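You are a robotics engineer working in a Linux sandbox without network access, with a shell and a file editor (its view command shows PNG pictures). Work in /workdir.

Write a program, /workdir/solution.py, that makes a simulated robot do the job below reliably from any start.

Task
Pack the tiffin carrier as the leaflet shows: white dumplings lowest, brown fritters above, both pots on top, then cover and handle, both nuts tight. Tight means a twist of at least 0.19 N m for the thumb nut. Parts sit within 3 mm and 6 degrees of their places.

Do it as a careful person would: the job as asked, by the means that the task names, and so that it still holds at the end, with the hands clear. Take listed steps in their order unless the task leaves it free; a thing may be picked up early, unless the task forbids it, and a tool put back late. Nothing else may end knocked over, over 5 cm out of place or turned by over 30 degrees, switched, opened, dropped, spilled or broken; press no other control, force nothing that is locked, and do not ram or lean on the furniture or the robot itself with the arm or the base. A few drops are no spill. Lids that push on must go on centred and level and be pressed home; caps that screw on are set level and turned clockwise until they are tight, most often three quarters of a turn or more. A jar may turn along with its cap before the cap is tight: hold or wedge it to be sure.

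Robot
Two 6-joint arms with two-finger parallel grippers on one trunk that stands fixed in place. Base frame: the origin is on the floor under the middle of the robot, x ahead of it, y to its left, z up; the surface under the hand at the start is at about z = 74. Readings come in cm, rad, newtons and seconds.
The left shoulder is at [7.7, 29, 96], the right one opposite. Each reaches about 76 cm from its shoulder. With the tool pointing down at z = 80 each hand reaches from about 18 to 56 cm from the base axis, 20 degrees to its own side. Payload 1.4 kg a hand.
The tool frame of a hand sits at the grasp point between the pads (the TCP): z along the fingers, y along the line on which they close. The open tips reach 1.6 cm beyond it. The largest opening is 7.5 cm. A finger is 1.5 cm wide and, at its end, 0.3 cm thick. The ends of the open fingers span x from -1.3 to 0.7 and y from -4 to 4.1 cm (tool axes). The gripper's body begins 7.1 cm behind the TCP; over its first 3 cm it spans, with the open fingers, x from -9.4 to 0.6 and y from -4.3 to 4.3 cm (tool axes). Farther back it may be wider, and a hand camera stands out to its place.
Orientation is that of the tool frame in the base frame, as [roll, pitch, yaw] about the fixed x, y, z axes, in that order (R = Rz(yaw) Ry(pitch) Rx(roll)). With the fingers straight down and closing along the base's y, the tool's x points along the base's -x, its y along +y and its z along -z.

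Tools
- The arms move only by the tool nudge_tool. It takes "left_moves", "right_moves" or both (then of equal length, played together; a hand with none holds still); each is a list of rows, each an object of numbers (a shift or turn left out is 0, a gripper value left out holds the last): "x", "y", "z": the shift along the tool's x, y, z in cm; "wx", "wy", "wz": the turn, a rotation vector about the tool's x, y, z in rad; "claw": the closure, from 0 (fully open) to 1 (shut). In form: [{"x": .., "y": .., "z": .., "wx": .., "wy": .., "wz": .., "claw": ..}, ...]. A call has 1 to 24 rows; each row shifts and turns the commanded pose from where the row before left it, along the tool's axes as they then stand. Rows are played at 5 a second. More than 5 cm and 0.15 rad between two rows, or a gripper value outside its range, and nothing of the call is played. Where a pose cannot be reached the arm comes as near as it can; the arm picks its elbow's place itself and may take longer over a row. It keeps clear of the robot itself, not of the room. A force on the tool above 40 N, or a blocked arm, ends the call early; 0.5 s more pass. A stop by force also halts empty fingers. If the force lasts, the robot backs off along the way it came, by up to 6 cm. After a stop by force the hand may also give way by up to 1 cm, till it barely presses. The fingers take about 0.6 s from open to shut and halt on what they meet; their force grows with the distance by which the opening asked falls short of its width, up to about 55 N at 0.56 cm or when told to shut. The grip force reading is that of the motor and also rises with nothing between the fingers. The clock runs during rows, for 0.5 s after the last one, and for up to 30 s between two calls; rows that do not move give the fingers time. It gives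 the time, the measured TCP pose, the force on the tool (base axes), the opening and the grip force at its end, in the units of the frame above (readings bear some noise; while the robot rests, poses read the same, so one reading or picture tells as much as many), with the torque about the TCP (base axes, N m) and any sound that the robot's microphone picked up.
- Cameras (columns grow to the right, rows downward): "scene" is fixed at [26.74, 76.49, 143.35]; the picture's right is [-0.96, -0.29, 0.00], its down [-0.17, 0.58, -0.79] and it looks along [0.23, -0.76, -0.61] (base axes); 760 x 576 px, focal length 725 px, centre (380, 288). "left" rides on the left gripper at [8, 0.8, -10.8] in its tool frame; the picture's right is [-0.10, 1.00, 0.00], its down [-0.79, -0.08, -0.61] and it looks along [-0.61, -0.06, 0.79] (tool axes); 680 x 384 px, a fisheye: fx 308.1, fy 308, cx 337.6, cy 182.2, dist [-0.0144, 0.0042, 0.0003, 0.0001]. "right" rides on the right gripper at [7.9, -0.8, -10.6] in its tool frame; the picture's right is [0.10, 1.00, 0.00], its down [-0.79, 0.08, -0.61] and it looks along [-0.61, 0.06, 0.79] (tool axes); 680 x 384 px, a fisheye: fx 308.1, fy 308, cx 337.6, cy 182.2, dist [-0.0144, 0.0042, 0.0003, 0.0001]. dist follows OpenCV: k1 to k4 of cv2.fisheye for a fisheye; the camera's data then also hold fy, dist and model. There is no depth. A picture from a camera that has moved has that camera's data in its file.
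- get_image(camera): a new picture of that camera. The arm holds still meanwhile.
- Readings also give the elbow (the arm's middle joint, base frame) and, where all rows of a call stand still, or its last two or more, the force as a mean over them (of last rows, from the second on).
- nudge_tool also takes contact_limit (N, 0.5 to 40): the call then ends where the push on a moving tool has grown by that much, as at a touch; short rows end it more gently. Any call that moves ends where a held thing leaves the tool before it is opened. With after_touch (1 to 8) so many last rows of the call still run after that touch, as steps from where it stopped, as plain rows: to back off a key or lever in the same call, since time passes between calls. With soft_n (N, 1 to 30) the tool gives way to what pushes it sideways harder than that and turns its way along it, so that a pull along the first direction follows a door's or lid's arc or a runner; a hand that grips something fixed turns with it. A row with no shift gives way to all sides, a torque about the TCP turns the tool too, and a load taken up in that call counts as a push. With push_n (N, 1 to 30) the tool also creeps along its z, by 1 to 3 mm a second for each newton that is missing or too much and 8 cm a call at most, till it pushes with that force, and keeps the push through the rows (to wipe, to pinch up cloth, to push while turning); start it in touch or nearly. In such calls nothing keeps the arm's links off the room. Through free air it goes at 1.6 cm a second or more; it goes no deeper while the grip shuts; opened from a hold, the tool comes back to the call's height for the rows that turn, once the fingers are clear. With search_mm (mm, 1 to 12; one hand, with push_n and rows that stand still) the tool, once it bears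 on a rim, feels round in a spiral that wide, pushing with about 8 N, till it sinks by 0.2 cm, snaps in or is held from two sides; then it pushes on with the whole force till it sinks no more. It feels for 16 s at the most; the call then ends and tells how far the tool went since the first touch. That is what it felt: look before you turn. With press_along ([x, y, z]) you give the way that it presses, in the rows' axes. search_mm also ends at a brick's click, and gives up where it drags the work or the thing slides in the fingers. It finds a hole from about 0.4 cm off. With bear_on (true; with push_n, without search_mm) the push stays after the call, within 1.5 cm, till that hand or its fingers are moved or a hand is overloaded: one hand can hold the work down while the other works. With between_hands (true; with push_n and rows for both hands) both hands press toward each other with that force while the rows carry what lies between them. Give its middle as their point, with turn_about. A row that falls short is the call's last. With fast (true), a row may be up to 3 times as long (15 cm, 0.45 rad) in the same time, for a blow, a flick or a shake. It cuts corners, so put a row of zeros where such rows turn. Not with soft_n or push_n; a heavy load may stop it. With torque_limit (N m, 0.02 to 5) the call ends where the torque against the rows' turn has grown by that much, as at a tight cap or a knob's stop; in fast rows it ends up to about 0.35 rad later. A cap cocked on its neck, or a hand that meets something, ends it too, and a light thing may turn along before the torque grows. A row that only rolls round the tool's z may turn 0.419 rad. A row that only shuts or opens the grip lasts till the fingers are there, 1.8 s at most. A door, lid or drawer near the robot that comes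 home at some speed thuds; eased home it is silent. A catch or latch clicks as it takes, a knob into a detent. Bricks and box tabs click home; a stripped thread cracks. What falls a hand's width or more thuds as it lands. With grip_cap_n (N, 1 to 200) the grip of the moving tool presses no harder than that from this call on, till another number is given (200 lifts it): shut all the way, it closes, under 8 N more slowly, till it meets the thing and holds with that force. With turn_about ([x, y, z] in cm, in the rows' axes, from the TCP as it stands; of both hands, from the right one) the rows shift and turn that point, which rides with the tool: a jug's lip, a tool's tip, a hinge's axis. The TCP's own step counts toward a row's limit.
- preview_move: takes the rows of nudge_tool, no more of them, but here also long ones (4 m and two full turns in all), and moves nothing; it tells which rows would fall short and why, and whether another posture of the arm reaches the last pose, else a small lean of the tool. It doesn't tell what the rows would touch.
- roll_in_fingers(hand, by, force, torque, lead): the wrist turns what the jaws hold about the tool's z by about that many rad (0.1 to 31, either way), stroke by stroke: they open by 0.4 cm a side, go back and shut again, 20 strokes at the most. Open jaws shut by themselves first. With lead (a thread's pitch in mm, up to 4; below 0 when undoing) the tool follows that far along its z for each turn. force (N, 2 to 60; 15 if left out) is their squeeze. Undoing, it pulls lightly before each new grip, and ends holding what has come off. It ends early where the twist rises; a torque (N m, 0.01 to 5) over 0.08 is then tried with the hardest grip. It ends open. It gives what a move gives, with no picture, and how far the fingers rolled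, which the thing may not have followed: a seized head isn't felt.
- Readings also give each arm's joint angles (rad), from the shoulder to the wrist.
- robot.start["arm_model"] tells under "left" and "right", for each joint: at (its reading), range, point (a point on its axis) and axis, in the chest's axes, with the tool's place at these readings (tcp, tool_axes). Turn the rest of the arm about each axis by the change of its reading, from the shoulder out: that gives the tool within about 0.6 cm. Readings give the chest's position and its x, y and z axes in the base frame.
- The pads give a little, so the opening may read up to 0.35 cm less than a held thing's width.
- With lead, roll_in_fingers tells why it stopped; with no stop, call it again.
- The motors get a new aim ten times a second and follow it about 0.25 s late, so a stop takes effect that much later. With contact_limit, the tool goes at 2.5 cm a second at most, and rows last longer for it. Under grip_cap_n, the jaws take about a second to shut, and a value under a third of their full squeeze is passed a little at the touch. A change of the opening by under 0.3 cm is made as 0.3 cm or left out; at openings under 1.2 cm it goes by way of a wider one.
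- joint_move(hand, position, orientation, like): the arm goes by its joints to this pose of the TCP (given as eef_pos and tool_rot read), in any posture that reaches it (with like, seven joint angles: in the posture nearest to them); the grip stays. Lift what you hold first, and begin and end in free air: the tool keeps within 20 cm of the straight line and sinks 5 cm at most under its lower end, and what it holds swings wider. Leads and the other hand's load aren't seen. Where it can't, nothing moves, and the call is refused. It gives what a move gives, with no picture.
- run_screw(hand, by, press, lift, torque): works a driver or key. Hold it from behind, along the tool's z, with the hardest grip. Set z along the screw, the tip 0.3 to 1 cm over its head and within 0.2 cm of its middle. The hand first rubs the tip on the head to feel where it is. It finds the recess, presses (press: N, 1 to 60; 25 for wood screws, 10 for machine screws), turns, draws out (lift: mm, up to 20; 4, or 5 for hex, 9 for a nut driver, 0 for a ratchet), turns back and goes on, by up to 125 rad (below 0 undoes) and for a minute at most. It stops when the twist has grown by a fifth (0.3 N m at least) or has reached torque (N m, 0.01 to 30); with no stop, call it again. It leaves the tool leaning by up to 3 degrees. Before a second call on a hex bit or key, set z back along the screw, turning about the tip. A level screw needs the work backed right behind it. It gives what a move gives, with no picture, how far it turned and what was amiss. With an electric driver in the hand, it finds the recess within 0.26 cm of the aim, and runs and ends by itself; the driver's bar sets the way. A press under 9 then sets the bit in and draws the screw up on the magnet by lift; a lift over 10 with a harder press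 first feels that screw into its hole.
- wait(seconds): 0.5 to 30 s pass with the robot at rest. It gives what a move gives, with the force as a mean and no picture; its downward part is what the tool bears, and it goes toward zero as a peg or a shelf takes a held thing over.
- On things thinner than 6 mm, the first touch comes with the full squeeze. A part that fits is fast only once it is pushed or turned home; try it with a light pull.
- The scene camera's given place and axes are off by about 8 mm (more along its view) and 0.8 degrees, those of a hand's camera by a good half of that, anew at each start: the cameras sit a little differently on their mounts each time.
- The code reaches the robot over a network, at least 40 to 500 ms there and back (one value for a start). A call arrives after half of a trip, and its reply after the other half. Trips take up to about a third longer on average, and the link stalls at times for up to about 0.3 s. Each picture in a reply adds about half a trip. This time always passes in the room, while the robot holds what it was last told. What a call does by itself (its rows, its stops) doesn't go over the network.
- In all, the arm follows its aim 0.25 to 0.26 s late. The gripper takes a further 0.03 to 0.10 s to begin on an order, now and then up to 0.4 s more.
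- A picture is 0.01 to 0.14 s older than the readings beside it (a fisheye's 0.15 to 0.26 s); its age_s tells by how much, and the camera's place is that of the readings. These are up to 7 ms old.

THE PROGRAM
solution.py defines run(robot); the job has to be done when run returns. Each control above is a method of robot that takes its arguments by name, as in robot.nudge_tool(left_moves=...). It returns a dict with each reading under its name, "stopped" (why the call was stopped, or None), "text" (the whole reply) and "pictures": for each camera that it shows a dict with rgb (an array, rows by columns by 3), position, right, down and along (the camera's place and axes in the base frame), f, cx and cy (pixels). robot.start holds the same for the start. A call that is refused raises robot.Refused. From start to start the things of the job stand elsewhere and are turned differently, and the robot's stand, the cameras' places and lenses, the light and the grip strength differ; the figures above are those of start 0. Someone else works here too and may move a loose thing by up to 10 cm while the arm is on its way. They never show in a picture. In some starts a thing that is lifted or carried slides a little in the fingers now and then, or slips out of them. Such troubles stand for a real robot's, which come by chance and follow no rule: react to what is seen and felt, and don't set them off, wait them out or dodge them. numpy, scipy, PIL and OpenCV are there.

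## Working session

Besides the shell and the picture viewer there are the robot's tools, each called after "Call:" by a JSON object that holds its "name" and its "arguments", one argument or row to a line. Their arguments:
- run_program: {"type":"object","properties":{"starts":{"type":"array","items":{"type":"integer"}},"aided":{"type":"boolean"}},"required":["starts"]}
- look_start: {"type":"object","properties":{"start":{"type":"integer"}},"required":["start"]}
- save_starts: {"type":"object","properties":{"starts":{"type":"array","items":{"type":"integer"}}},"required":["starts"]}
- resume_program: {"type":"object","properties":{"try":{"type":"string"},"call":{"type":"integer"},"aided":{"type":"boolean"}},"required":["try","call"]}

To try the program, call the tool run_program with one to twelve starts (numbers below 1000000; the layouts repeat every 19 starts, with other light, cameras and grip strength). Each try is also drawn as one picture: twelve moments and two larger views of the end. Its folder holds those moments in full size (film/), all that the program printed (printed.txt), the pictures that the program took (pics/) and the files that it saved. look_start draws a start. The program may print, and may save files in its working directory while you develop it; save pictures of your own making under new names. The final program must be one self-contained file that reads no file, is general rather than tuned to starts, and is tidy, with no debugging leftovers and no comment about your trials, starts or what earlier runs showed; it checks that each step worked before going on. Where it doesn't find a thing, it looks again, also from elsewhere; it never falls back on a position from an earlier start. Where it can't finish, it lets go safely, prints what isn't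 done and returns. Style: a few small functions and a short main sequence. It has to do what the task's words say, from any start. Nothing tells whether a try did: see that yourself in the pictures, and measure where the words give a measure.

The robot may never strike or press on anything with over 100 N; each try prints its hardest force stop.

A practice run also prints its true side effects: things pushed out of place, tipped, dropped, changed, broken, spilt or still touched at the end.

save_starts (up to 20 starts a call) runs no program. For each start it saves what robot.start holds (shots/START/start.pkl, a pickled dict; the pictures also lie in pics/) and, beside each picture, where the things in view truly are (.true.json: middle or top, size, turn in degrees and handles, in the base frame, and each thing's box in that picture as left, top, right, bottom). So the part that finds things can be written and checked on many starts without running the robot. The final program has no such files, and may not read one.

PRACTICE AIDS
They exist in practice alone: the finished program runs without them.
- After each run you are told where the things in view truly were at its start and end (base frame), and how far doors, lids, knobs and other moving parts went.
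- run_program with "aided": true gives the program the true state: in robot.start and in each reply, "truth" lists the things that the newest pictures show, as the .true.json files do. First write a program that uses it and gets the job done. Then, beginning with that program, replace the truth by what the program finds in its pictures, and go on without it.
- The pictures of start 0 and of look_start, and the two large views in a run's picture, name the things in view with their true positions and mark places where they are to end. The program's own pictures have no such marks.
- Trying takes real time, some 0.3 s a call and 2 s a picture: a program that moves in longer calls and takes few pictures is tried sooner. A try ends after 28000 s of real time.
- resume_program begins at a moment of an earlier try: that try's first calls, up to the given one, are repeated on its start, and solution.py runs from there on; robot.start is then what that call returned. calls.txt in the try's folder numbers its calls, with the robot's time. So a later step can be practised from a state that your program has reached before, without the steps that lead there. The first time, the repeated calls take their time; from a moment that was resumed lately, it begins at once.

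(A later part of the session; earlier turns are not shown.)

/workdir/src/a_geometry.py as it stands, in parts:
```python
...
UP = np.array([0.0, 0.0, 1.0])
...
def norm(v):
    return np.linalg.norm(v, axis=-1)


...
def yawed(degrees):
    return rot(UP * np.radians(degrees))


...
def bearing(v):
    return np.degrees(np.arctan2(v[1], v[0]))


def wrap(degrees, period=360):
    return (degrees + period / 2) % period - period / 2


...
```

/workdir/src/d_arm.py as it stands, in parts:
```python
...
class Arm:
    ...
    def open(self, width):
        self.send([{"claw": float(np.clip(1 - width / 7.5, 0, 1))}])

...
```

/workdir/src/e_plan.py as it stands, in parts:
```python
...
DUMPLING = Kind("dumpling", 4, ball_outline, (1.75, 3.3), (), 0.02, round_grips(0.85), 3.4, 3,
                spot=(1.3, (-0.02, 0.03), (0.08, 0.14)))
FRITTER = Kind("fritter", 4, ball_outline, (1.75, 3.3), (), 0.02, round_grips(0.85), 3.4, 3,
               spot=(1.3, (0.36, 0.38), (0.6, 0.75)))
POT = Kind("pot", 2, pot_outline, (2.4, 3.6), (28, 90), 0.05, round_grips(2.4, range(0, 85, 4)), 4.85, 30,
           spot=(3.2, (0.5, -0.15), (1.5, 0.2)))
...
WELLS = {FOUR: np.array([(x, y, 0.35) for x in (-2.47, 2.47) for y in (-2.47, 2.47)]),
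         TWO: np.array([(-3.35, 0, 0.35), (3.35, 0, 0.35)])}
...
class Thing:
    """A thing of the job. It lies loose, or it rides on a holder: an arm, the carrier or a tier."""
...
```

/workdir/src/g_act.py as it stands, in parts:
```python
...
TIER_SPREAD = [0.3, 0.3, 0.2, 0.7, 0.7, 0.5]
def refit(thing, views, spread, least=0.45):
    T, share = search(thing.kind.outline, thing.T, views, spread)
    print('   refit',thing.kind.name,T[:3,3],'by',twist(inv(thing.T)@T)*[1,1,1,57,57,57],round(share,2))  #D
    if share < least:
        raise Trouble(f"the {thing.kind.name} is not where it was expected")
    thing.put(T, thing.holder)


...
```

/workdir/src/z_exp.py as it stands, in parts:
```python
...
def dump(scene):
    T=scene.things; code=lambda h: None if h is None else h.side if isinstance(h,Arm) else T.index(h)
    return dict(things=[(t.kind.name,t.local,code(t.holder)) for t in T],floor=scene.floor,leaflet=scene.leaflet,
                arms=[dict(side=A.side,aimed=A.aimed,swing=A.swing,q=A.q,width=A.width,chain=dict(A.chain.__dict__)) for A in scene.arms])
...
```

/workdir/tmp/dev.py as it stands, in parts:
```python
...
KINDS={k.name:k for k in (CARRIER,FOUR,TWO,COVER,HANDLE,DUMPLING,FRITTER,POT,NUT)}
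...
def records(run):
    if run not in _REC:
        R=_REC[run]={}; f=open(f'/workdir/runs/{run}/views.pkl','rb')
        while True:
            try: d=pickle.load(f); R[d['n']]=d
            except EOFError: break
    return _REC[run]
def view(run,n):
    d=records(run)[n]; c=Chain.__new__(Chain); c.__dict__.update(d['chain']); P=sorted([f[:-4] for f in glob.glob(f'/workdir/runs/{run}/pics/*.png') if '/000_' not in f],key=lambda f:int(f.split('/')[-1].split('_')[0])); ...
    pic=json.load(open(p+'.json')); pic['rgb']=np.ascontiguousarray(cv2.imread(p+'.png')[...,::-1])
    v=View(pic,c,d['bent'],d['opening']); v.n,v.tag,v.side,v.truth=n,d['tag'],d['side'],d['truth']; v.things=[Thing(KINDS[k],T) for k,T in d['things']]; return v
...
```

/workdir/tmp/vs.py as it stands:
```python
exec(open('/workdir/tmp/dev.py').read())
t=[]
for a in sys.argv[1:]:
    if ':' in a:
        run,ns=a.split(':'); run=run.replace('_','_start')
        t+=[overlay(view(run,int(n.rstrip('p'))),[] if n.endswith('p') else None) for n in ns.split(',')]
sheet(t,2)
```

```bash
cd /workdir; grep -h "gaze" runs/044_start4/out.txt | cut -c1-60 | head -40 | tr '\n' ';'; grep -h "gaze" runs/044_start7/out.txt | cut -c1-40 | head -40 | tr '\n' ';'; python3 tmp/vs.py 044_5:223p,229p 044_9:206p,212p 2>&1 | tail -1; grep -h -E "gaze|pick r" runs/044_start9/out.txt | cut -c1-40 | head
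```

```text
snap 296 457.7 gaze r [ 47.6 -15.8  89.8] 7.5 tiffer[51.8,-1;snap 331 497.3 gaze r [ 47.6 -15.8  89.8] 7.49 tiffer[51.7,-;snap 367 538.1 gaze r [ 47.6 -15.8  89.7] 7.49 tiffer[51.7,-;snap 400 576.6 gaze r [ 47.6 -15.8  89.8] 7.5 tiffer[51.7,-1;snap 429 612.2 gaze r [ 47.6 -15.8  89.8] 7.5 tiffer[51.7,-1;snap 463 657.5 gaze r [ 47.6 -15.9  89.3] 7.5 tiffer[51.7,-1;snap 496 696.3 gaze r [ 47.6 -15.8  89.4] 7.49 tiffer[51.8,-;snap 533 739.1 gaze r [ 47.5 -15.8  89.2] 7.47 tiffer[51.7,-;snap 565 776.7 gaze r [ 47.5 -15.7  89.3] 7.49 tiffer[51.7,-;snap 595 812.4 gaze r [ 47.5 -15.8  89.2] 7.49 tiffer[51.7,-;snap 630 852.7 gaze r [ 47.5 -15.8  89.9] 7.49 tiffer[51.8,-;snap 663 891.2 gaze r [ 47.6 -15.8  89.7] 7.5 tiffer[51.8,-1;snap 1020 1464.0 gaze r [ 45.2 -16.6  93. ] 7.49;snap 1049 1497.4 gaze r [ 45.2 -16.6  93.1] 7.5;snap 1080 1538.2 gaze r [ 45.2 -16.6  93.2] 7.46;snap 1116 1581.0 gaze r [ 45.2 -16.4  93. ] 7.5;snap 1150 1623.9 gaze r [ 45.2 -16.6  93. ] 7.49;snap 1183 1660.4 gaze r [ 45.1 -16.6  93. ] 7.5;snap 1271 1778.9 gaze r [ 45.3 -16.6  97.7] 7.47;snap 1308 1827.6 gaze r [ 45.  -16.4  97.6] 7.49;snap 193 338.6 gaze r [ 46.6 -13.7  89.8;snap 224 382.4 gaze r [ 46.6 -13.7  89.8;snap 256 430.6 gaze r [ 46.5 -13.8  89.6;snap 286 475.2 gaze r [ 46.6 -13.9  89.6;snap 322 530.3 gaze r [ 46.5 -13.6  89.4;snap 351 570.6 gaze r [ 46.5 -13.7  89.4;snap 382 615.3 gaze r [ 46.6 -13.9  89.2;snap 418 664.8 gaze r [ 46.6 -13.7  89.6;snap 452 710.5 gaze r [ 46.6 -13.8  89.8;snap 539 851.1 gaze r [ 44.6 -14.5  93. ;snap 575 904.4 gaze r [ 44.6 -14.5  93. ;snap 650 1037.6 gaze r [ 44.5 -14.4  93.;snap 682 1088.1 gaze r [ 44.5 -14.2  93.;snap 712 1134.2 gaze r [ 44.5 -14.3  92.;snap 805 1276.8 gaze r [ 44.5 -14.4  97.;snap 845 1344.2 gaze r [ 44.5 -14.6  97.;KeyError: 206
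snap 120 208.0 pick r [33.2 26.  84.7] 2
snap 179 290.8 pick r [ 42.8 -21.5  82.7
snap 209 329.0 gaze r [ 51.2 -14.7  88.2
snap 215 339.4 pick r [ 53.2 -11.3  83.6
snap 286 465.6 gaze r [ 51.  -14.5  88.8
snap 292 476.4 pick r [ 52.9 -11.   83.6
snap 362 598.7 gaze r [ 51.  -14.6  88.9
snap 369 611.0 pick r [ 53.  -11.2  83.6
snap 442 738.9 gaze r [ 51.  -14.5  88.8
snap 449 751.0 pick r [ 52.9 -11.1  83.6
```

```bash
cd /workdir; python3 tmp/vs.py 044_5:223p,229p 044_4:400p,1116p,1308p 044_7:712p
```

```text
(no output)
```

View /workdir/tmp/sheet.png

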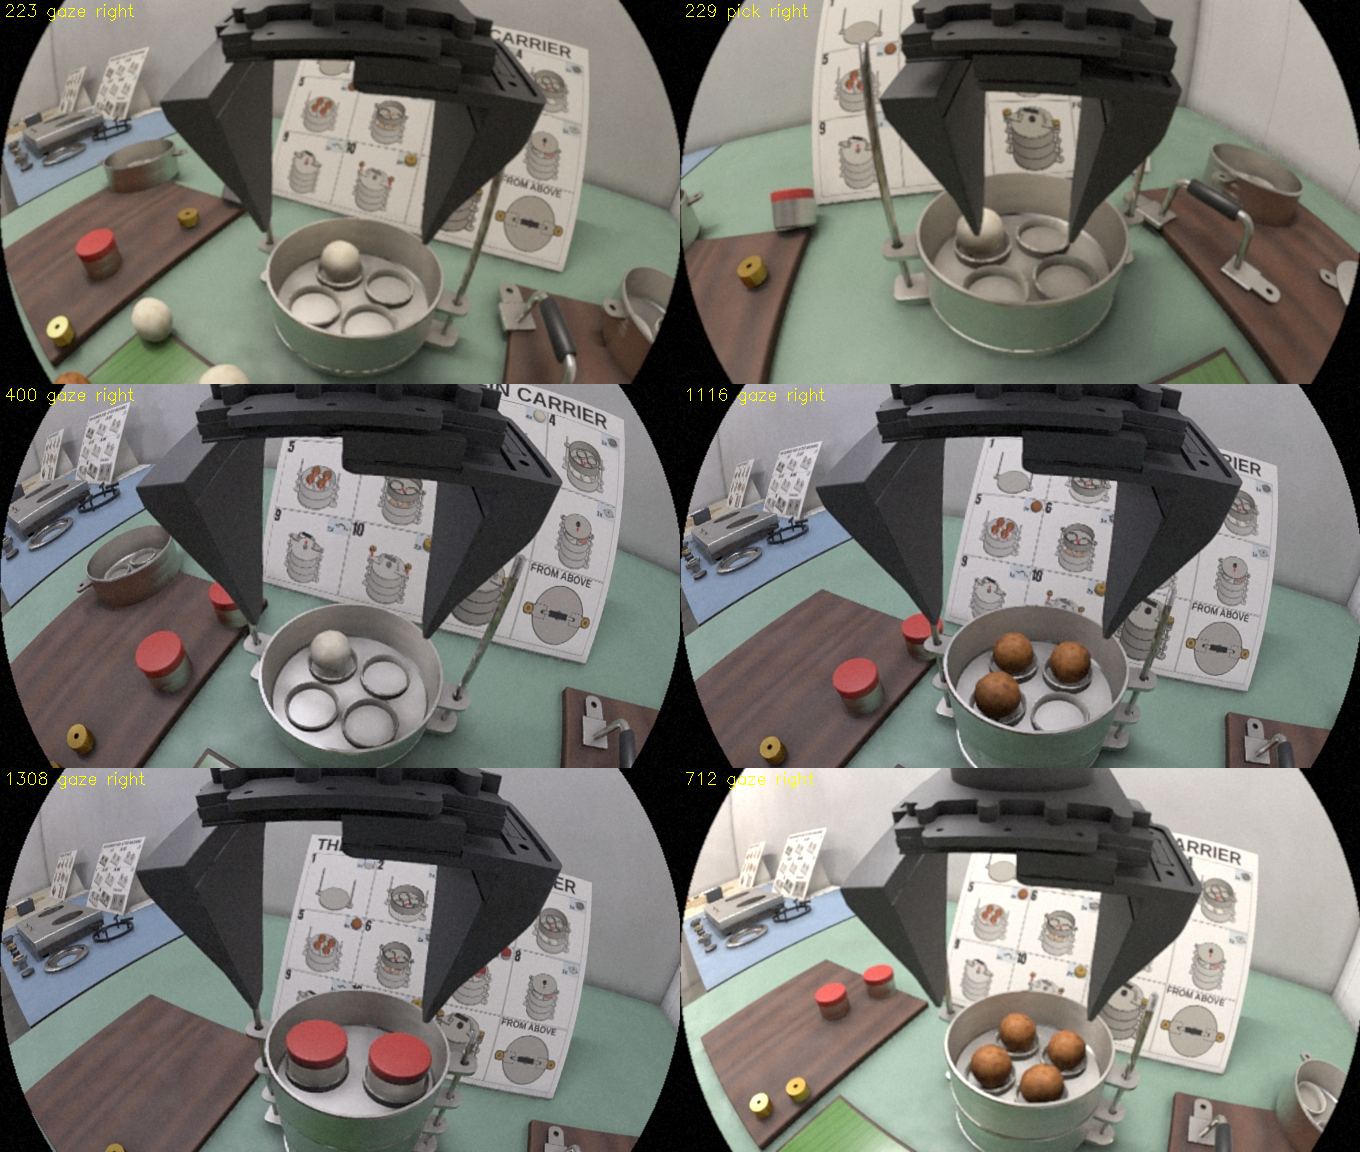

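```bash
cd /workdir; cat > tmp/t52.py <<'E'
exec(open('/workdir/tmp/dev.py').read())
import io,contextlib
D=[]
for run in sorted(glob.glob('runs/044_start*')):
    run=run.split('/')[1]
    for n,d in records(run).items():
        if d['tag']!='gaze': continue
        th=[(k,T) for k,T in d['things']]; C=th[0][1]
        tiers=[(k,T) for k,T in th if 'tier' in k and norm(T[:2,3]-C[:2,3])<1]
        if not tiers: continue
        k,T=max(tiers,key=lambda t:t[1][2,3]); v=view(run,n)
        tr=[t for t in d['truth'] if 'tier' in t['name'] and abs(t['centre'][2]-(T[2,3]+2.3))<.8 and norm(np.array(t['centre'][:2])-T[:2,3])<3]
        if not tr: print('no tier',run,n); continue
        tr=tr[0]; seen=Thing(KINDS[k],T)
        with contextlib.redirect_stdout(io.StringIO()):
            try: refit(seen,[v],TIER_SPREAD)
            except Trouble: print('lost',file=sys.stderr); continue
        yaw=bearing(T[:3,0]); ty=yaw+wrap(tr['yaw']-yaw,180)
        inside=[(t['name'],(np.array(t['centre'])-tr['centre']+2.3*UP)@yawed(ty),t['tilt']) for t in d['truth'] if t['name'][:4] in('rice','unni','chut') and norm(np.array(t['centre'][:2])-tr['centre'][:2])<7 and t['centre'][2]>T[2,3]]
        kind=POT if k.startswith('two') else DUMPLING if T[2,3]<77 else FRITTER
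        D.append((run,n,k,kind.name,seen.T,inside))
        W=WELLS[KINDS[k]]
        print(run,n,kind.name,[ (np.round(p[:2]-W[norm(W[:,:2]-p[:2]).argmin(),:2],2).tolist(),round(p[2],1)) for _,p,t in inside])
pickle.dump(D,open('tmp/gazes.pkl','wb'))
E
python3 tmp/t52.py | sed 's/np.float64//g; s/044_start//' | cut -c1-200
```

```text
0 311 dumpling [([-0.24, 0.08], (2.0))]
0 392 dumpling [([-0.21, 0.03], (2.0))]
0 428 dumpling [([-0.21, 0.03], (2.0))]
0 465 dumpling [([-0.14, 0.07], (2.0))]
0 502 dumpling [([0.2, 0.43], (2.0)), ([-0.14, 0.07], (2.0))]
0 541 dumpling [([0.1, -0.0], (2.0)), ([-0.1, 0.11], (2.0))]
0 578 dumpling [([-0.07, 0.2], (2.0)), ([0.1, -0.0], (2.0)), ([-0.1, 0.11], (2.0))]
0 640 dumpling [([-0.07, 0.2], (2.0)), ([0.1, -0.0], (2.0)), ([-0.1, 0.11], (2.0))]
0 647 dumpling [([-0.07, 0.2], (2.0)), ([0.1, -0.0], (2.0)), ([-0.1, 0.11], (2.0))]
0 685 dumpling [([0.3, -0.05], (2.0)), ([0.1, -0.0], (2.0)), ([-0.1, 0.11], (2.0))]
0 717 dumpling [([-0.26, 0.24], (2.0)), ([0.3, -0.05], (2.0)), ([0.1, -0.0], (2.0)), ([-0.1, 0.11], (2.0))]
0 724 dumpling [([-0.26, 0.24], (2.0)), ([0.3, -0.05], (2.0)), ([0.1, -0.0], (2.0)), ([-0.1, 0.11], (2.0))]
0 785 dumpling [([-0.26, 0.24], (2.0)), ([0.3, -0.05], (2.0)), ([0.1, -0.0], (2.0)), ([-0.1, 0.11], (2.0))]
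0 791 dumpling [([-0.26, 0.24], (2.0)), ([0.3, -0.05], (2.0)), ([0.1, -0.0], (2.0)), ([-0.1, 0.11], (2.0))]
0 857 dumpling [([-0.26, 0.24], (2.0)), ([0.3, -0.05], (2.0)), ([0.1, -0.0], (2.0)), ([-0.1, 0.11], (2.0))]
0 921 dumpling [([-0.26, 0.24], (2.0)), ([0.3, -0.05], (2.0)), ([0.1, -0.0], (2.0)), ([-0.1, 0.11], (2.0))]
0 956 dumpling [([0.11, -0.01], (2.0)), ([0.3, -0.05], (2.0)), ([0.1, -0.0], (2.0)), ([-0.1, 0.11], (2.0))]
0 989 dumpling [([0.11, -0.01], (2.0)), ([0.3, -0.05], (2.0)), ([0.1, -0.0], (2.0)), ([0.12, 0.18], (2.0))]
0 1053 dumpling [([0.11, -0.01], (2.0)), ([0.3, -0.05], (2.0)), ([0.1, -0.0], (2.0)), ([0.12, 0.18], (2.0))]
0 1112 dumpling [([0.11, -0.01], (2.0)), ([0.3, -0.05], (2.0)), ([0.1, -0.0], (2.0)), ([0.12, 0.18], (2.0))]
1 216 dumpling [([-0.1, 0.15], (2.0))]
1 299 dumpling [([-0.13, 0.06], (2.0))]
1 375 dumpling [([-0.13, 0.06], (2.0))]
1 443 dumpling [([-0.06, -0.07], (2.0))]
1 521 dumpling [([-0.16, -0.04], (2.0))]
1 585 dumpling [([-0.16, -0.04], (2.0))]
1 647 dumpling [([-0.16, -0.04], (2.0))]
1 699 dumpling [([-0.16, -0.04], (2.0))]
10 224 dumpling [([-0.16, 0.01], (2.0))]
10 302 dumpling [([-0.16, 0.11], (2.0))]
10 379 dumpling [([-0.16, 0.11], (2.0))]
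10 453 dumpling [([-0.16, 0.11], (2.0))]
10 534 dumpling [([-0.06, 0.02], (2.0))]
10 616 dumpling [([-0.02, 0.16], (2.0))]
10 691 dumpling [([-0.07, 0.2], (2.0))]
10 761 dumpling [([-0.07, 0.2], (2.0))]
11 329 dumpling [([-0.03, -0.07], (2.0))]
11 367 dumpling [([0.13, 0.03], (2.0)), ([-0.03, -0.07], (2.0))]
11 404 dumpling [([0.13, 0.03], (2.0)), ([-0.33, 0.23], (2.0))]
11 439 dumpling [([0.23, 0.13], (2.0)), ([-0.03, 0.03], (2.0))]
11 475 dumpling [([0.13, 0.33], (2.0)), ([-0.03, 0.03], (2.0))]
11 514 dumpling [([0.17, 0.27], (2.0)), ([0.03, 0.33], (2.0)), ([-0.13, 0.03], (2.0))]
11 577 dumpling [([0.17, 0.27], (2.0)), ([0.03, 0.33], (2.0)), ([-0.13, 0.03], (2.0))]
11 612 dumpling [([0.17, 0.27], (2.0)), ([0.03, 0.33], (2.0)), ([-0.03, 0.33], (2.0))]
11 672 dumpling [([0.17, 0.27], (2.0)), ([0.03, 0.33], (2.0)), ([-0.03, 0.33], (2.0))]
11 707 dumpling [([0.17, 0.27], (2.0)), ([0.03, 0.33], (2.0)), ([-0.03, 0.13], (2.0))]
11 773 dumpling [([0.17, 0.27], (2.0)), ([0.03, 0.33], (2.0)), ([-0.03, 0.13], (2.0))]
11 834 dumpling [([0.17, 0.27], (2.0)), ([0.03, 0.33], (2.0)), ([-0.03, 0.13], (2.0))]
11 867 dumpling [([0.23, 0.31], (2.0)), ([-0.13, -0.01], (2.0)), ([0.01, 0.07], (2.0))]
11 899 dumpling [([0.23, 0.21], (2.0)), ([0.08, 0.19], (2.0)), ([-0.09, 0.07], (2.0))]
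11 963 dumpling [([0.23, 0.21], (2.0)), ([0.08, 0.19], (2.0)), ([-0.09, 0.07], (2.0))]
11 1021 dumpling [([0.23, 0.21], (2.0)), ([0.08, 0.19], (2.0)), ([-0.09, 0.07], (2.0))]
11 1085 dumpling [([0.23, 0.21], (2.0)), ([0.08, 0.19], (2.0)), ([-0.09, 0.07], (2.0))]
13 194 dumpling [([-0.23, 0.43], (2.0))]
13 225 dumpling [([0.07, -0.07], (2.0))]
13 298 dumpling [([0.07, 0.03], (2.0))]
13 336 dumpling [([0.03, 0.33], (2.0)), ([0.07, 0.03], (2.0))]
13 409 dumpling [([0.03, 0.33], (2.0)), ([0.07, 0.03], (2.0))]
13 449 dumpling [([-0.33, 0.07], (2.0)), ([0.03, 0.23], (2.0)), ([0.07, -0.07], (2.0))]
13 487 dumpling [([-0.27, 0.22], (2.0)), ([0.08, 0.19], (2.0)), ([0.11, 0.07], (2.0))]
13 522 dumpling [([-0.11, 0.33], (2.0)), ([-0.27, 0.22], (2.0)), ([0.07, 0.09], (2.0)), ([0.11, 0.07], (2.0))]
13 553 dumpling [([-0.01, 0.03], (2.0)), ([-0.27, 0.22], (2.0)), ([0.07, 0.09], (2.0)), ([0.11, 0.07], (2.0))]
13 588 dumpling [([-0.01, 0.03], (2.0)), ([-0.17, -0.08], (2.0)), ([0.07, 0.09], (2.0)), ([0.11, 0.07], (2.0))]
13 684 fritter [([-0.28, 0.28], (2.0))]
13 713 fritter [([-0.28, 0.18], (2.0))]
13 749 fritter [([-0.02, 0.29], (2.0)), ([-0.28, 0.18], (2.0))]
13 782 fritter [([-0.07, 0.01], (2.0)), ([-0.02, 0.29], (2.0)), ([-0.28, 0.18], (2.0))]
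13 819 fritter [([-0.01, 0.13], (2.0)), ([-0.07, 0.01], (2.0)), ([-0.02, 0.29], (2.0)), ([-0.28, 0.18], (2.0))]
13 1058 pot [([0.05, -0.04], (2.2))]
13 1135 pot [([0.05, -0.04], (2.2))]
13 1209 pot [([0.05, -0.04], (2.2))]
13 1280 pot [([0.05, -0.04], (2.2))]
13 1356 pot [([0.05, -0.04], (2.2))]
13 1431 pot [([0.05, -0.04], (2.2))]
13 1507 pot [([0.05, -0.04], (2.2))]
13 1580 pot [([0.05, -0.04], (2.2))]
15 296 dumpling [([-0.17, 0.03], (2.0))]
15 374 dumpling [([-0.22, 0.05], (2.0))]
15 448 dumpling [([-0.34, 0.13], (2.0))]
15 480 dumpling [([-0.03, 0.1], (2.0))]
15 560 dumpling [([-0.05, 0.2], (2.0))]
15 637 dumpling [([-0.07, 0.3], (2.0))]
15 718 dumpling [([-0.07, 0.3], (2.0))]
15 791 dumpling [([-0.07, 0.3], (2.0))]
15 827 dumpling [([0.07, 0.13], (2.0))]
17 311 dumpling [([-0.23, 0.43], (2.0))]
17 394 dumpling [([-0.18, 0.37], (2.0))]
17 434 dumpling [([0.29, -0.05], (2.0))]
17 495 dumpling [([0.29, -0.05], (2.0))]
17 531 dumpling [([-0.09, 0.27], (2.0))]
17 594 dumpling [([-0.09, 0.27], (2.0))]
17 640 dumpling [([-0.19, 0.27], (2.0))]
17 703 dumpling [([-0.19, 0.27], (2.0))]
17 748 dumpling [([0.1, 0.16], (2.0))]
17 813 dumpling [([0.1, 0.16], (2.0))]
17 849 dumpling [([0.18, 0.3], (2.0)), ([0.2, 0.15], (2.0))]
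17 886 dumpling [([0.16, -0.0], (2.0)), ([0.2, 0.15], (2.0))]
17 964 dumpling [([0.16, -0.0], (2.0)), ([0.2, 0.05], (2.0))]
17 1003 dumpling [([0.25, 0.18], (2.0)), ([0.16, -0.0], (2.0)), ([0.2, 0.05], (2.0))]
17 1066 dumpling [([0.25, 0.18], (2.0)), ([0.16, -0.0], (2.0)), ([0.2, 0.05], (2.0))]
4 296 dumpling [([-0.27, 0.13], (2.0))]
4 331 dumpling [([0.12, -0.2], (2.0))]
4 367 dumpling [([-0.45, 0.24], (2.0))]
4 400 dumpling [([-0.34, 0.33], (2.0))]
4 429 dumpling [([-0.17, -0.08], (2.0))]
4 463 dumpling [([0.17, 0.21], (2.0)), ([-0.13, -0.03], (2.0))]
4 496 dumpling [([0.14, 0.37], (2.0)), ([-0.18, 0.02], (2.0))]
4 533 dumpling [([-0.04, 0.05], (2.0)), ([-0.15, -0.03], (2.0))]
4 565 dumpling [([0.01, 0.09], (2.0)), ([-0.0, 0.01], (2.0)), ([-0.11, 0.01], (2.0))]
4 595 dumpling [([0.01, 0.0], (2.0)), ([0.0, -0.01], (2.0)), ([-0.01, -0.09], (2.0)), ([-0.12, -0.09], (2.0))]
4 630 dumpling [([-0.05, 0.06], (2.0)), ([-0.07, -0.14], (2.0)), ([-0.17, -0.13], (2.0)), ([0.13, -0.17], (2.0))]
4 663 dumpling [([-0.05, 0.06], (2.0)), ([-0.07, -0.14], (2.0)), ([-0.17, -0.13], (2.0)), ([-0.22, 0.28], (2.0))]
4 1020 fritter [([0.34, -0.32], (2.0))]
4 1049 fritter [([0.04, -0.11], (2.0))]
4 1080 fritter [([0.02, 0.14], (2.0)), ([-0.04, 0.0], (2.0))]
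4 1116 fritter [([-0.1, -0.02], (2.0)), ([0.02, 0.14], (2.0)), ([-0.04, 0.0], (2.0))]
4 1150 fritter [([0.21, 0.01], (2.0)), ([-0.05, 0.0], (2.0)), ([0.05, -0.0], (2.0)), ([0.0, 0.05], (2.0))]
4 1183 fritter [([-0.0, -0.05], (2.0)), ([-0.05, 0.0], (2.0)), ([0.05, -0.0], (2.0)), ([0.0, 0.05], (2.0))]
4 1271 pot [([-0.02, -0.06], (2.2))]
4 1308 pot [([-0.11, -0.12], (2.2)), ([-0.02, -0.06], (2.2))]
5 223 dumpling [([-0.08, 0.27], (2.0))]
5 301 dumpling [([-0.13, 0.23], (2.0))]
5 377 dumpling [([0.05, 0.3], (2.0))]
5 453 dumpling [([0.05, 0.3], (2.0))]
5 530 dumpling [([0.06, 0.4], (2.0))]
5 605 dumpling [([0.01, 0.36], (2.0))]
5 678 dumpling [([0.06, 0.4], (2.0))]
5 749 dumpling [([0.06, 0.4], (2.0))]
6 234 dumpling [([-0.02, 0.06], (2.0))]
6 276 dumpling [([0.07, 0.22], (2.0)), ([-0.02, 0.06], (2.0))]
6 306 dumpling [([-0.24, 0.2], (2.0)), ([0.16, 0.11], (2.0)), ([-0.03, -0.04], (2.0))]
6 369 dumpling [([-0.24, 0.2], (2.0)), ([0.16, 0.11], (2.0)), ([-0.03, -0.04], (2.0))]
6 434 dumpling [([-0.24, 0.2], (2.0)), ([0.16, 0.11], (2.0)), ([-0.03, -0.04], (2.0))]
6 493 dumpling [([-0.24, 0.2], (2.0)), ([0.16, 0.11], (2.0)), ([-0.03, -0.04], (2.0))]
6 556 dumpling [([-0.24, 0.2], (2.0)), ([0.16, 0.11], (2.0)), ([-0.03, -0.04], (2.0))]
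6 618 dumpling [([-0.24, 0.2], (2.0)), ([0.16, 0.11], (2.0)), ([-0.03, -0.04], (2.0))]
6 681 dumpling [([-0.24, 0.2], (2.0)), ([0.16, 0.11], (2.0)), ([-0.03, -0.04], (2.0))]
6 717 dumpling [([-0.24, 0.2], (2.0)), ([0.18, 0.31], (2.0)), ([-0.03, -0.04], (2.0))]
6 748 dumpling [([-0.28, 0.25], (2.0)), ([-0.07, 0.29], (2.0)), ([0.11, -0.01], (2.0))]
6 809 dumpling [([-0.28, 0.25], (2.0)), ([-0.07, 0.29], (2.0)), ([0.11, -0.01], (2.0))]
6 846 dumpling [([-0.28, 0.25], (2.0)), ([0.01, 0.08], (2.0)), ([0.11, -0.01], (2.0))]
7 193 dumpling [([-0.23, 0.24], (2.0))]
7 224 dumpling [([-0.02, -0.06], (2.0))]
7 256 dumpling [([0.23, 0.43], (2.0)), ([-0.02, -0.06], (2.0))]
7 286 dumpling [([0.14, 0.02], (2.0)), ([-0.01, -0.16], (2.0))]
7 322 dumpling [([0.15, 0.09], (2.0)), ([0.14, 0.02], (2.0)), ([-0.01, -0.16], (2.0))]
7 351 dumpling [([0.16, -0.01], (2.0)), ([0.14, 0.02], (2.0)), ([-0.01, -0.16], (2.0))]
7 382 dumpling [([0.07, 0.11], (2.0)), ([0.11, 0.03], (2.0)), ([0.19, -0.02], (2.0)), ([0.13, -0.11], (2.0))]
7 418 dumpling [([0.11, 0.26], (2.0)), ([0.06, -0.02], (2.0)), ([0.14, 0.02], (2.0)), ([-0.03, 0.34], (2.1))]
7 452 dumpling [([0.11, 0.26], (2.0)), ([0.06, -0.02], (2.0)), ([0.14, 0.02], (2.0)), ([0.38, -0.04], (2.1))]
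7 539 fritter [([-0.02, 0.14], (2.0))]
7 575 fritter [([0.04, 0.12], (2.0)), ([-0.02, 0.14], (2.0))]
7 650 fritter [([0.04, 0.12], (2.0)), ([-0.02, 0.04], (2.0))]
7 682 fritter [([0.06, -0.02], (2.0)), ([0.04, 0.12], (2.0)), ([-0.02, 0.04], (2.0))]
7 712 fritter [([-0.09, 0.25], (2.0)), ([0.05, 0.08], (2.0)), ([0.04, 0.12], (2.0)), ([-0.12, 0.04], (2.0))]
7 805 pot [([0.05, -0.02], (2.2))]
7 845 pot [([0.05, 0.02], (2.2)), ([0.05, -0.02], (2.2))]
9 209 dumpling [([-0.23, 0.2], (2.0))]
9 286 dumpling [([-0.35, 0.28], (2.0))]
9 362 dumpling [([-0.29, 0.23], (2.0))]
9 442 dumpling [([-0.29, 0.23], (2.0))]
9 519 dumpling [([-0.29, 0.23], (2.0))]
9 599 dumpling [([-0.19, 0.25], (2.0))]
9 679 dumpling [([-0.25, 0.3], (2.0))]
9 752 dumpling [([-0.2, 0.35], (2.0))]
```

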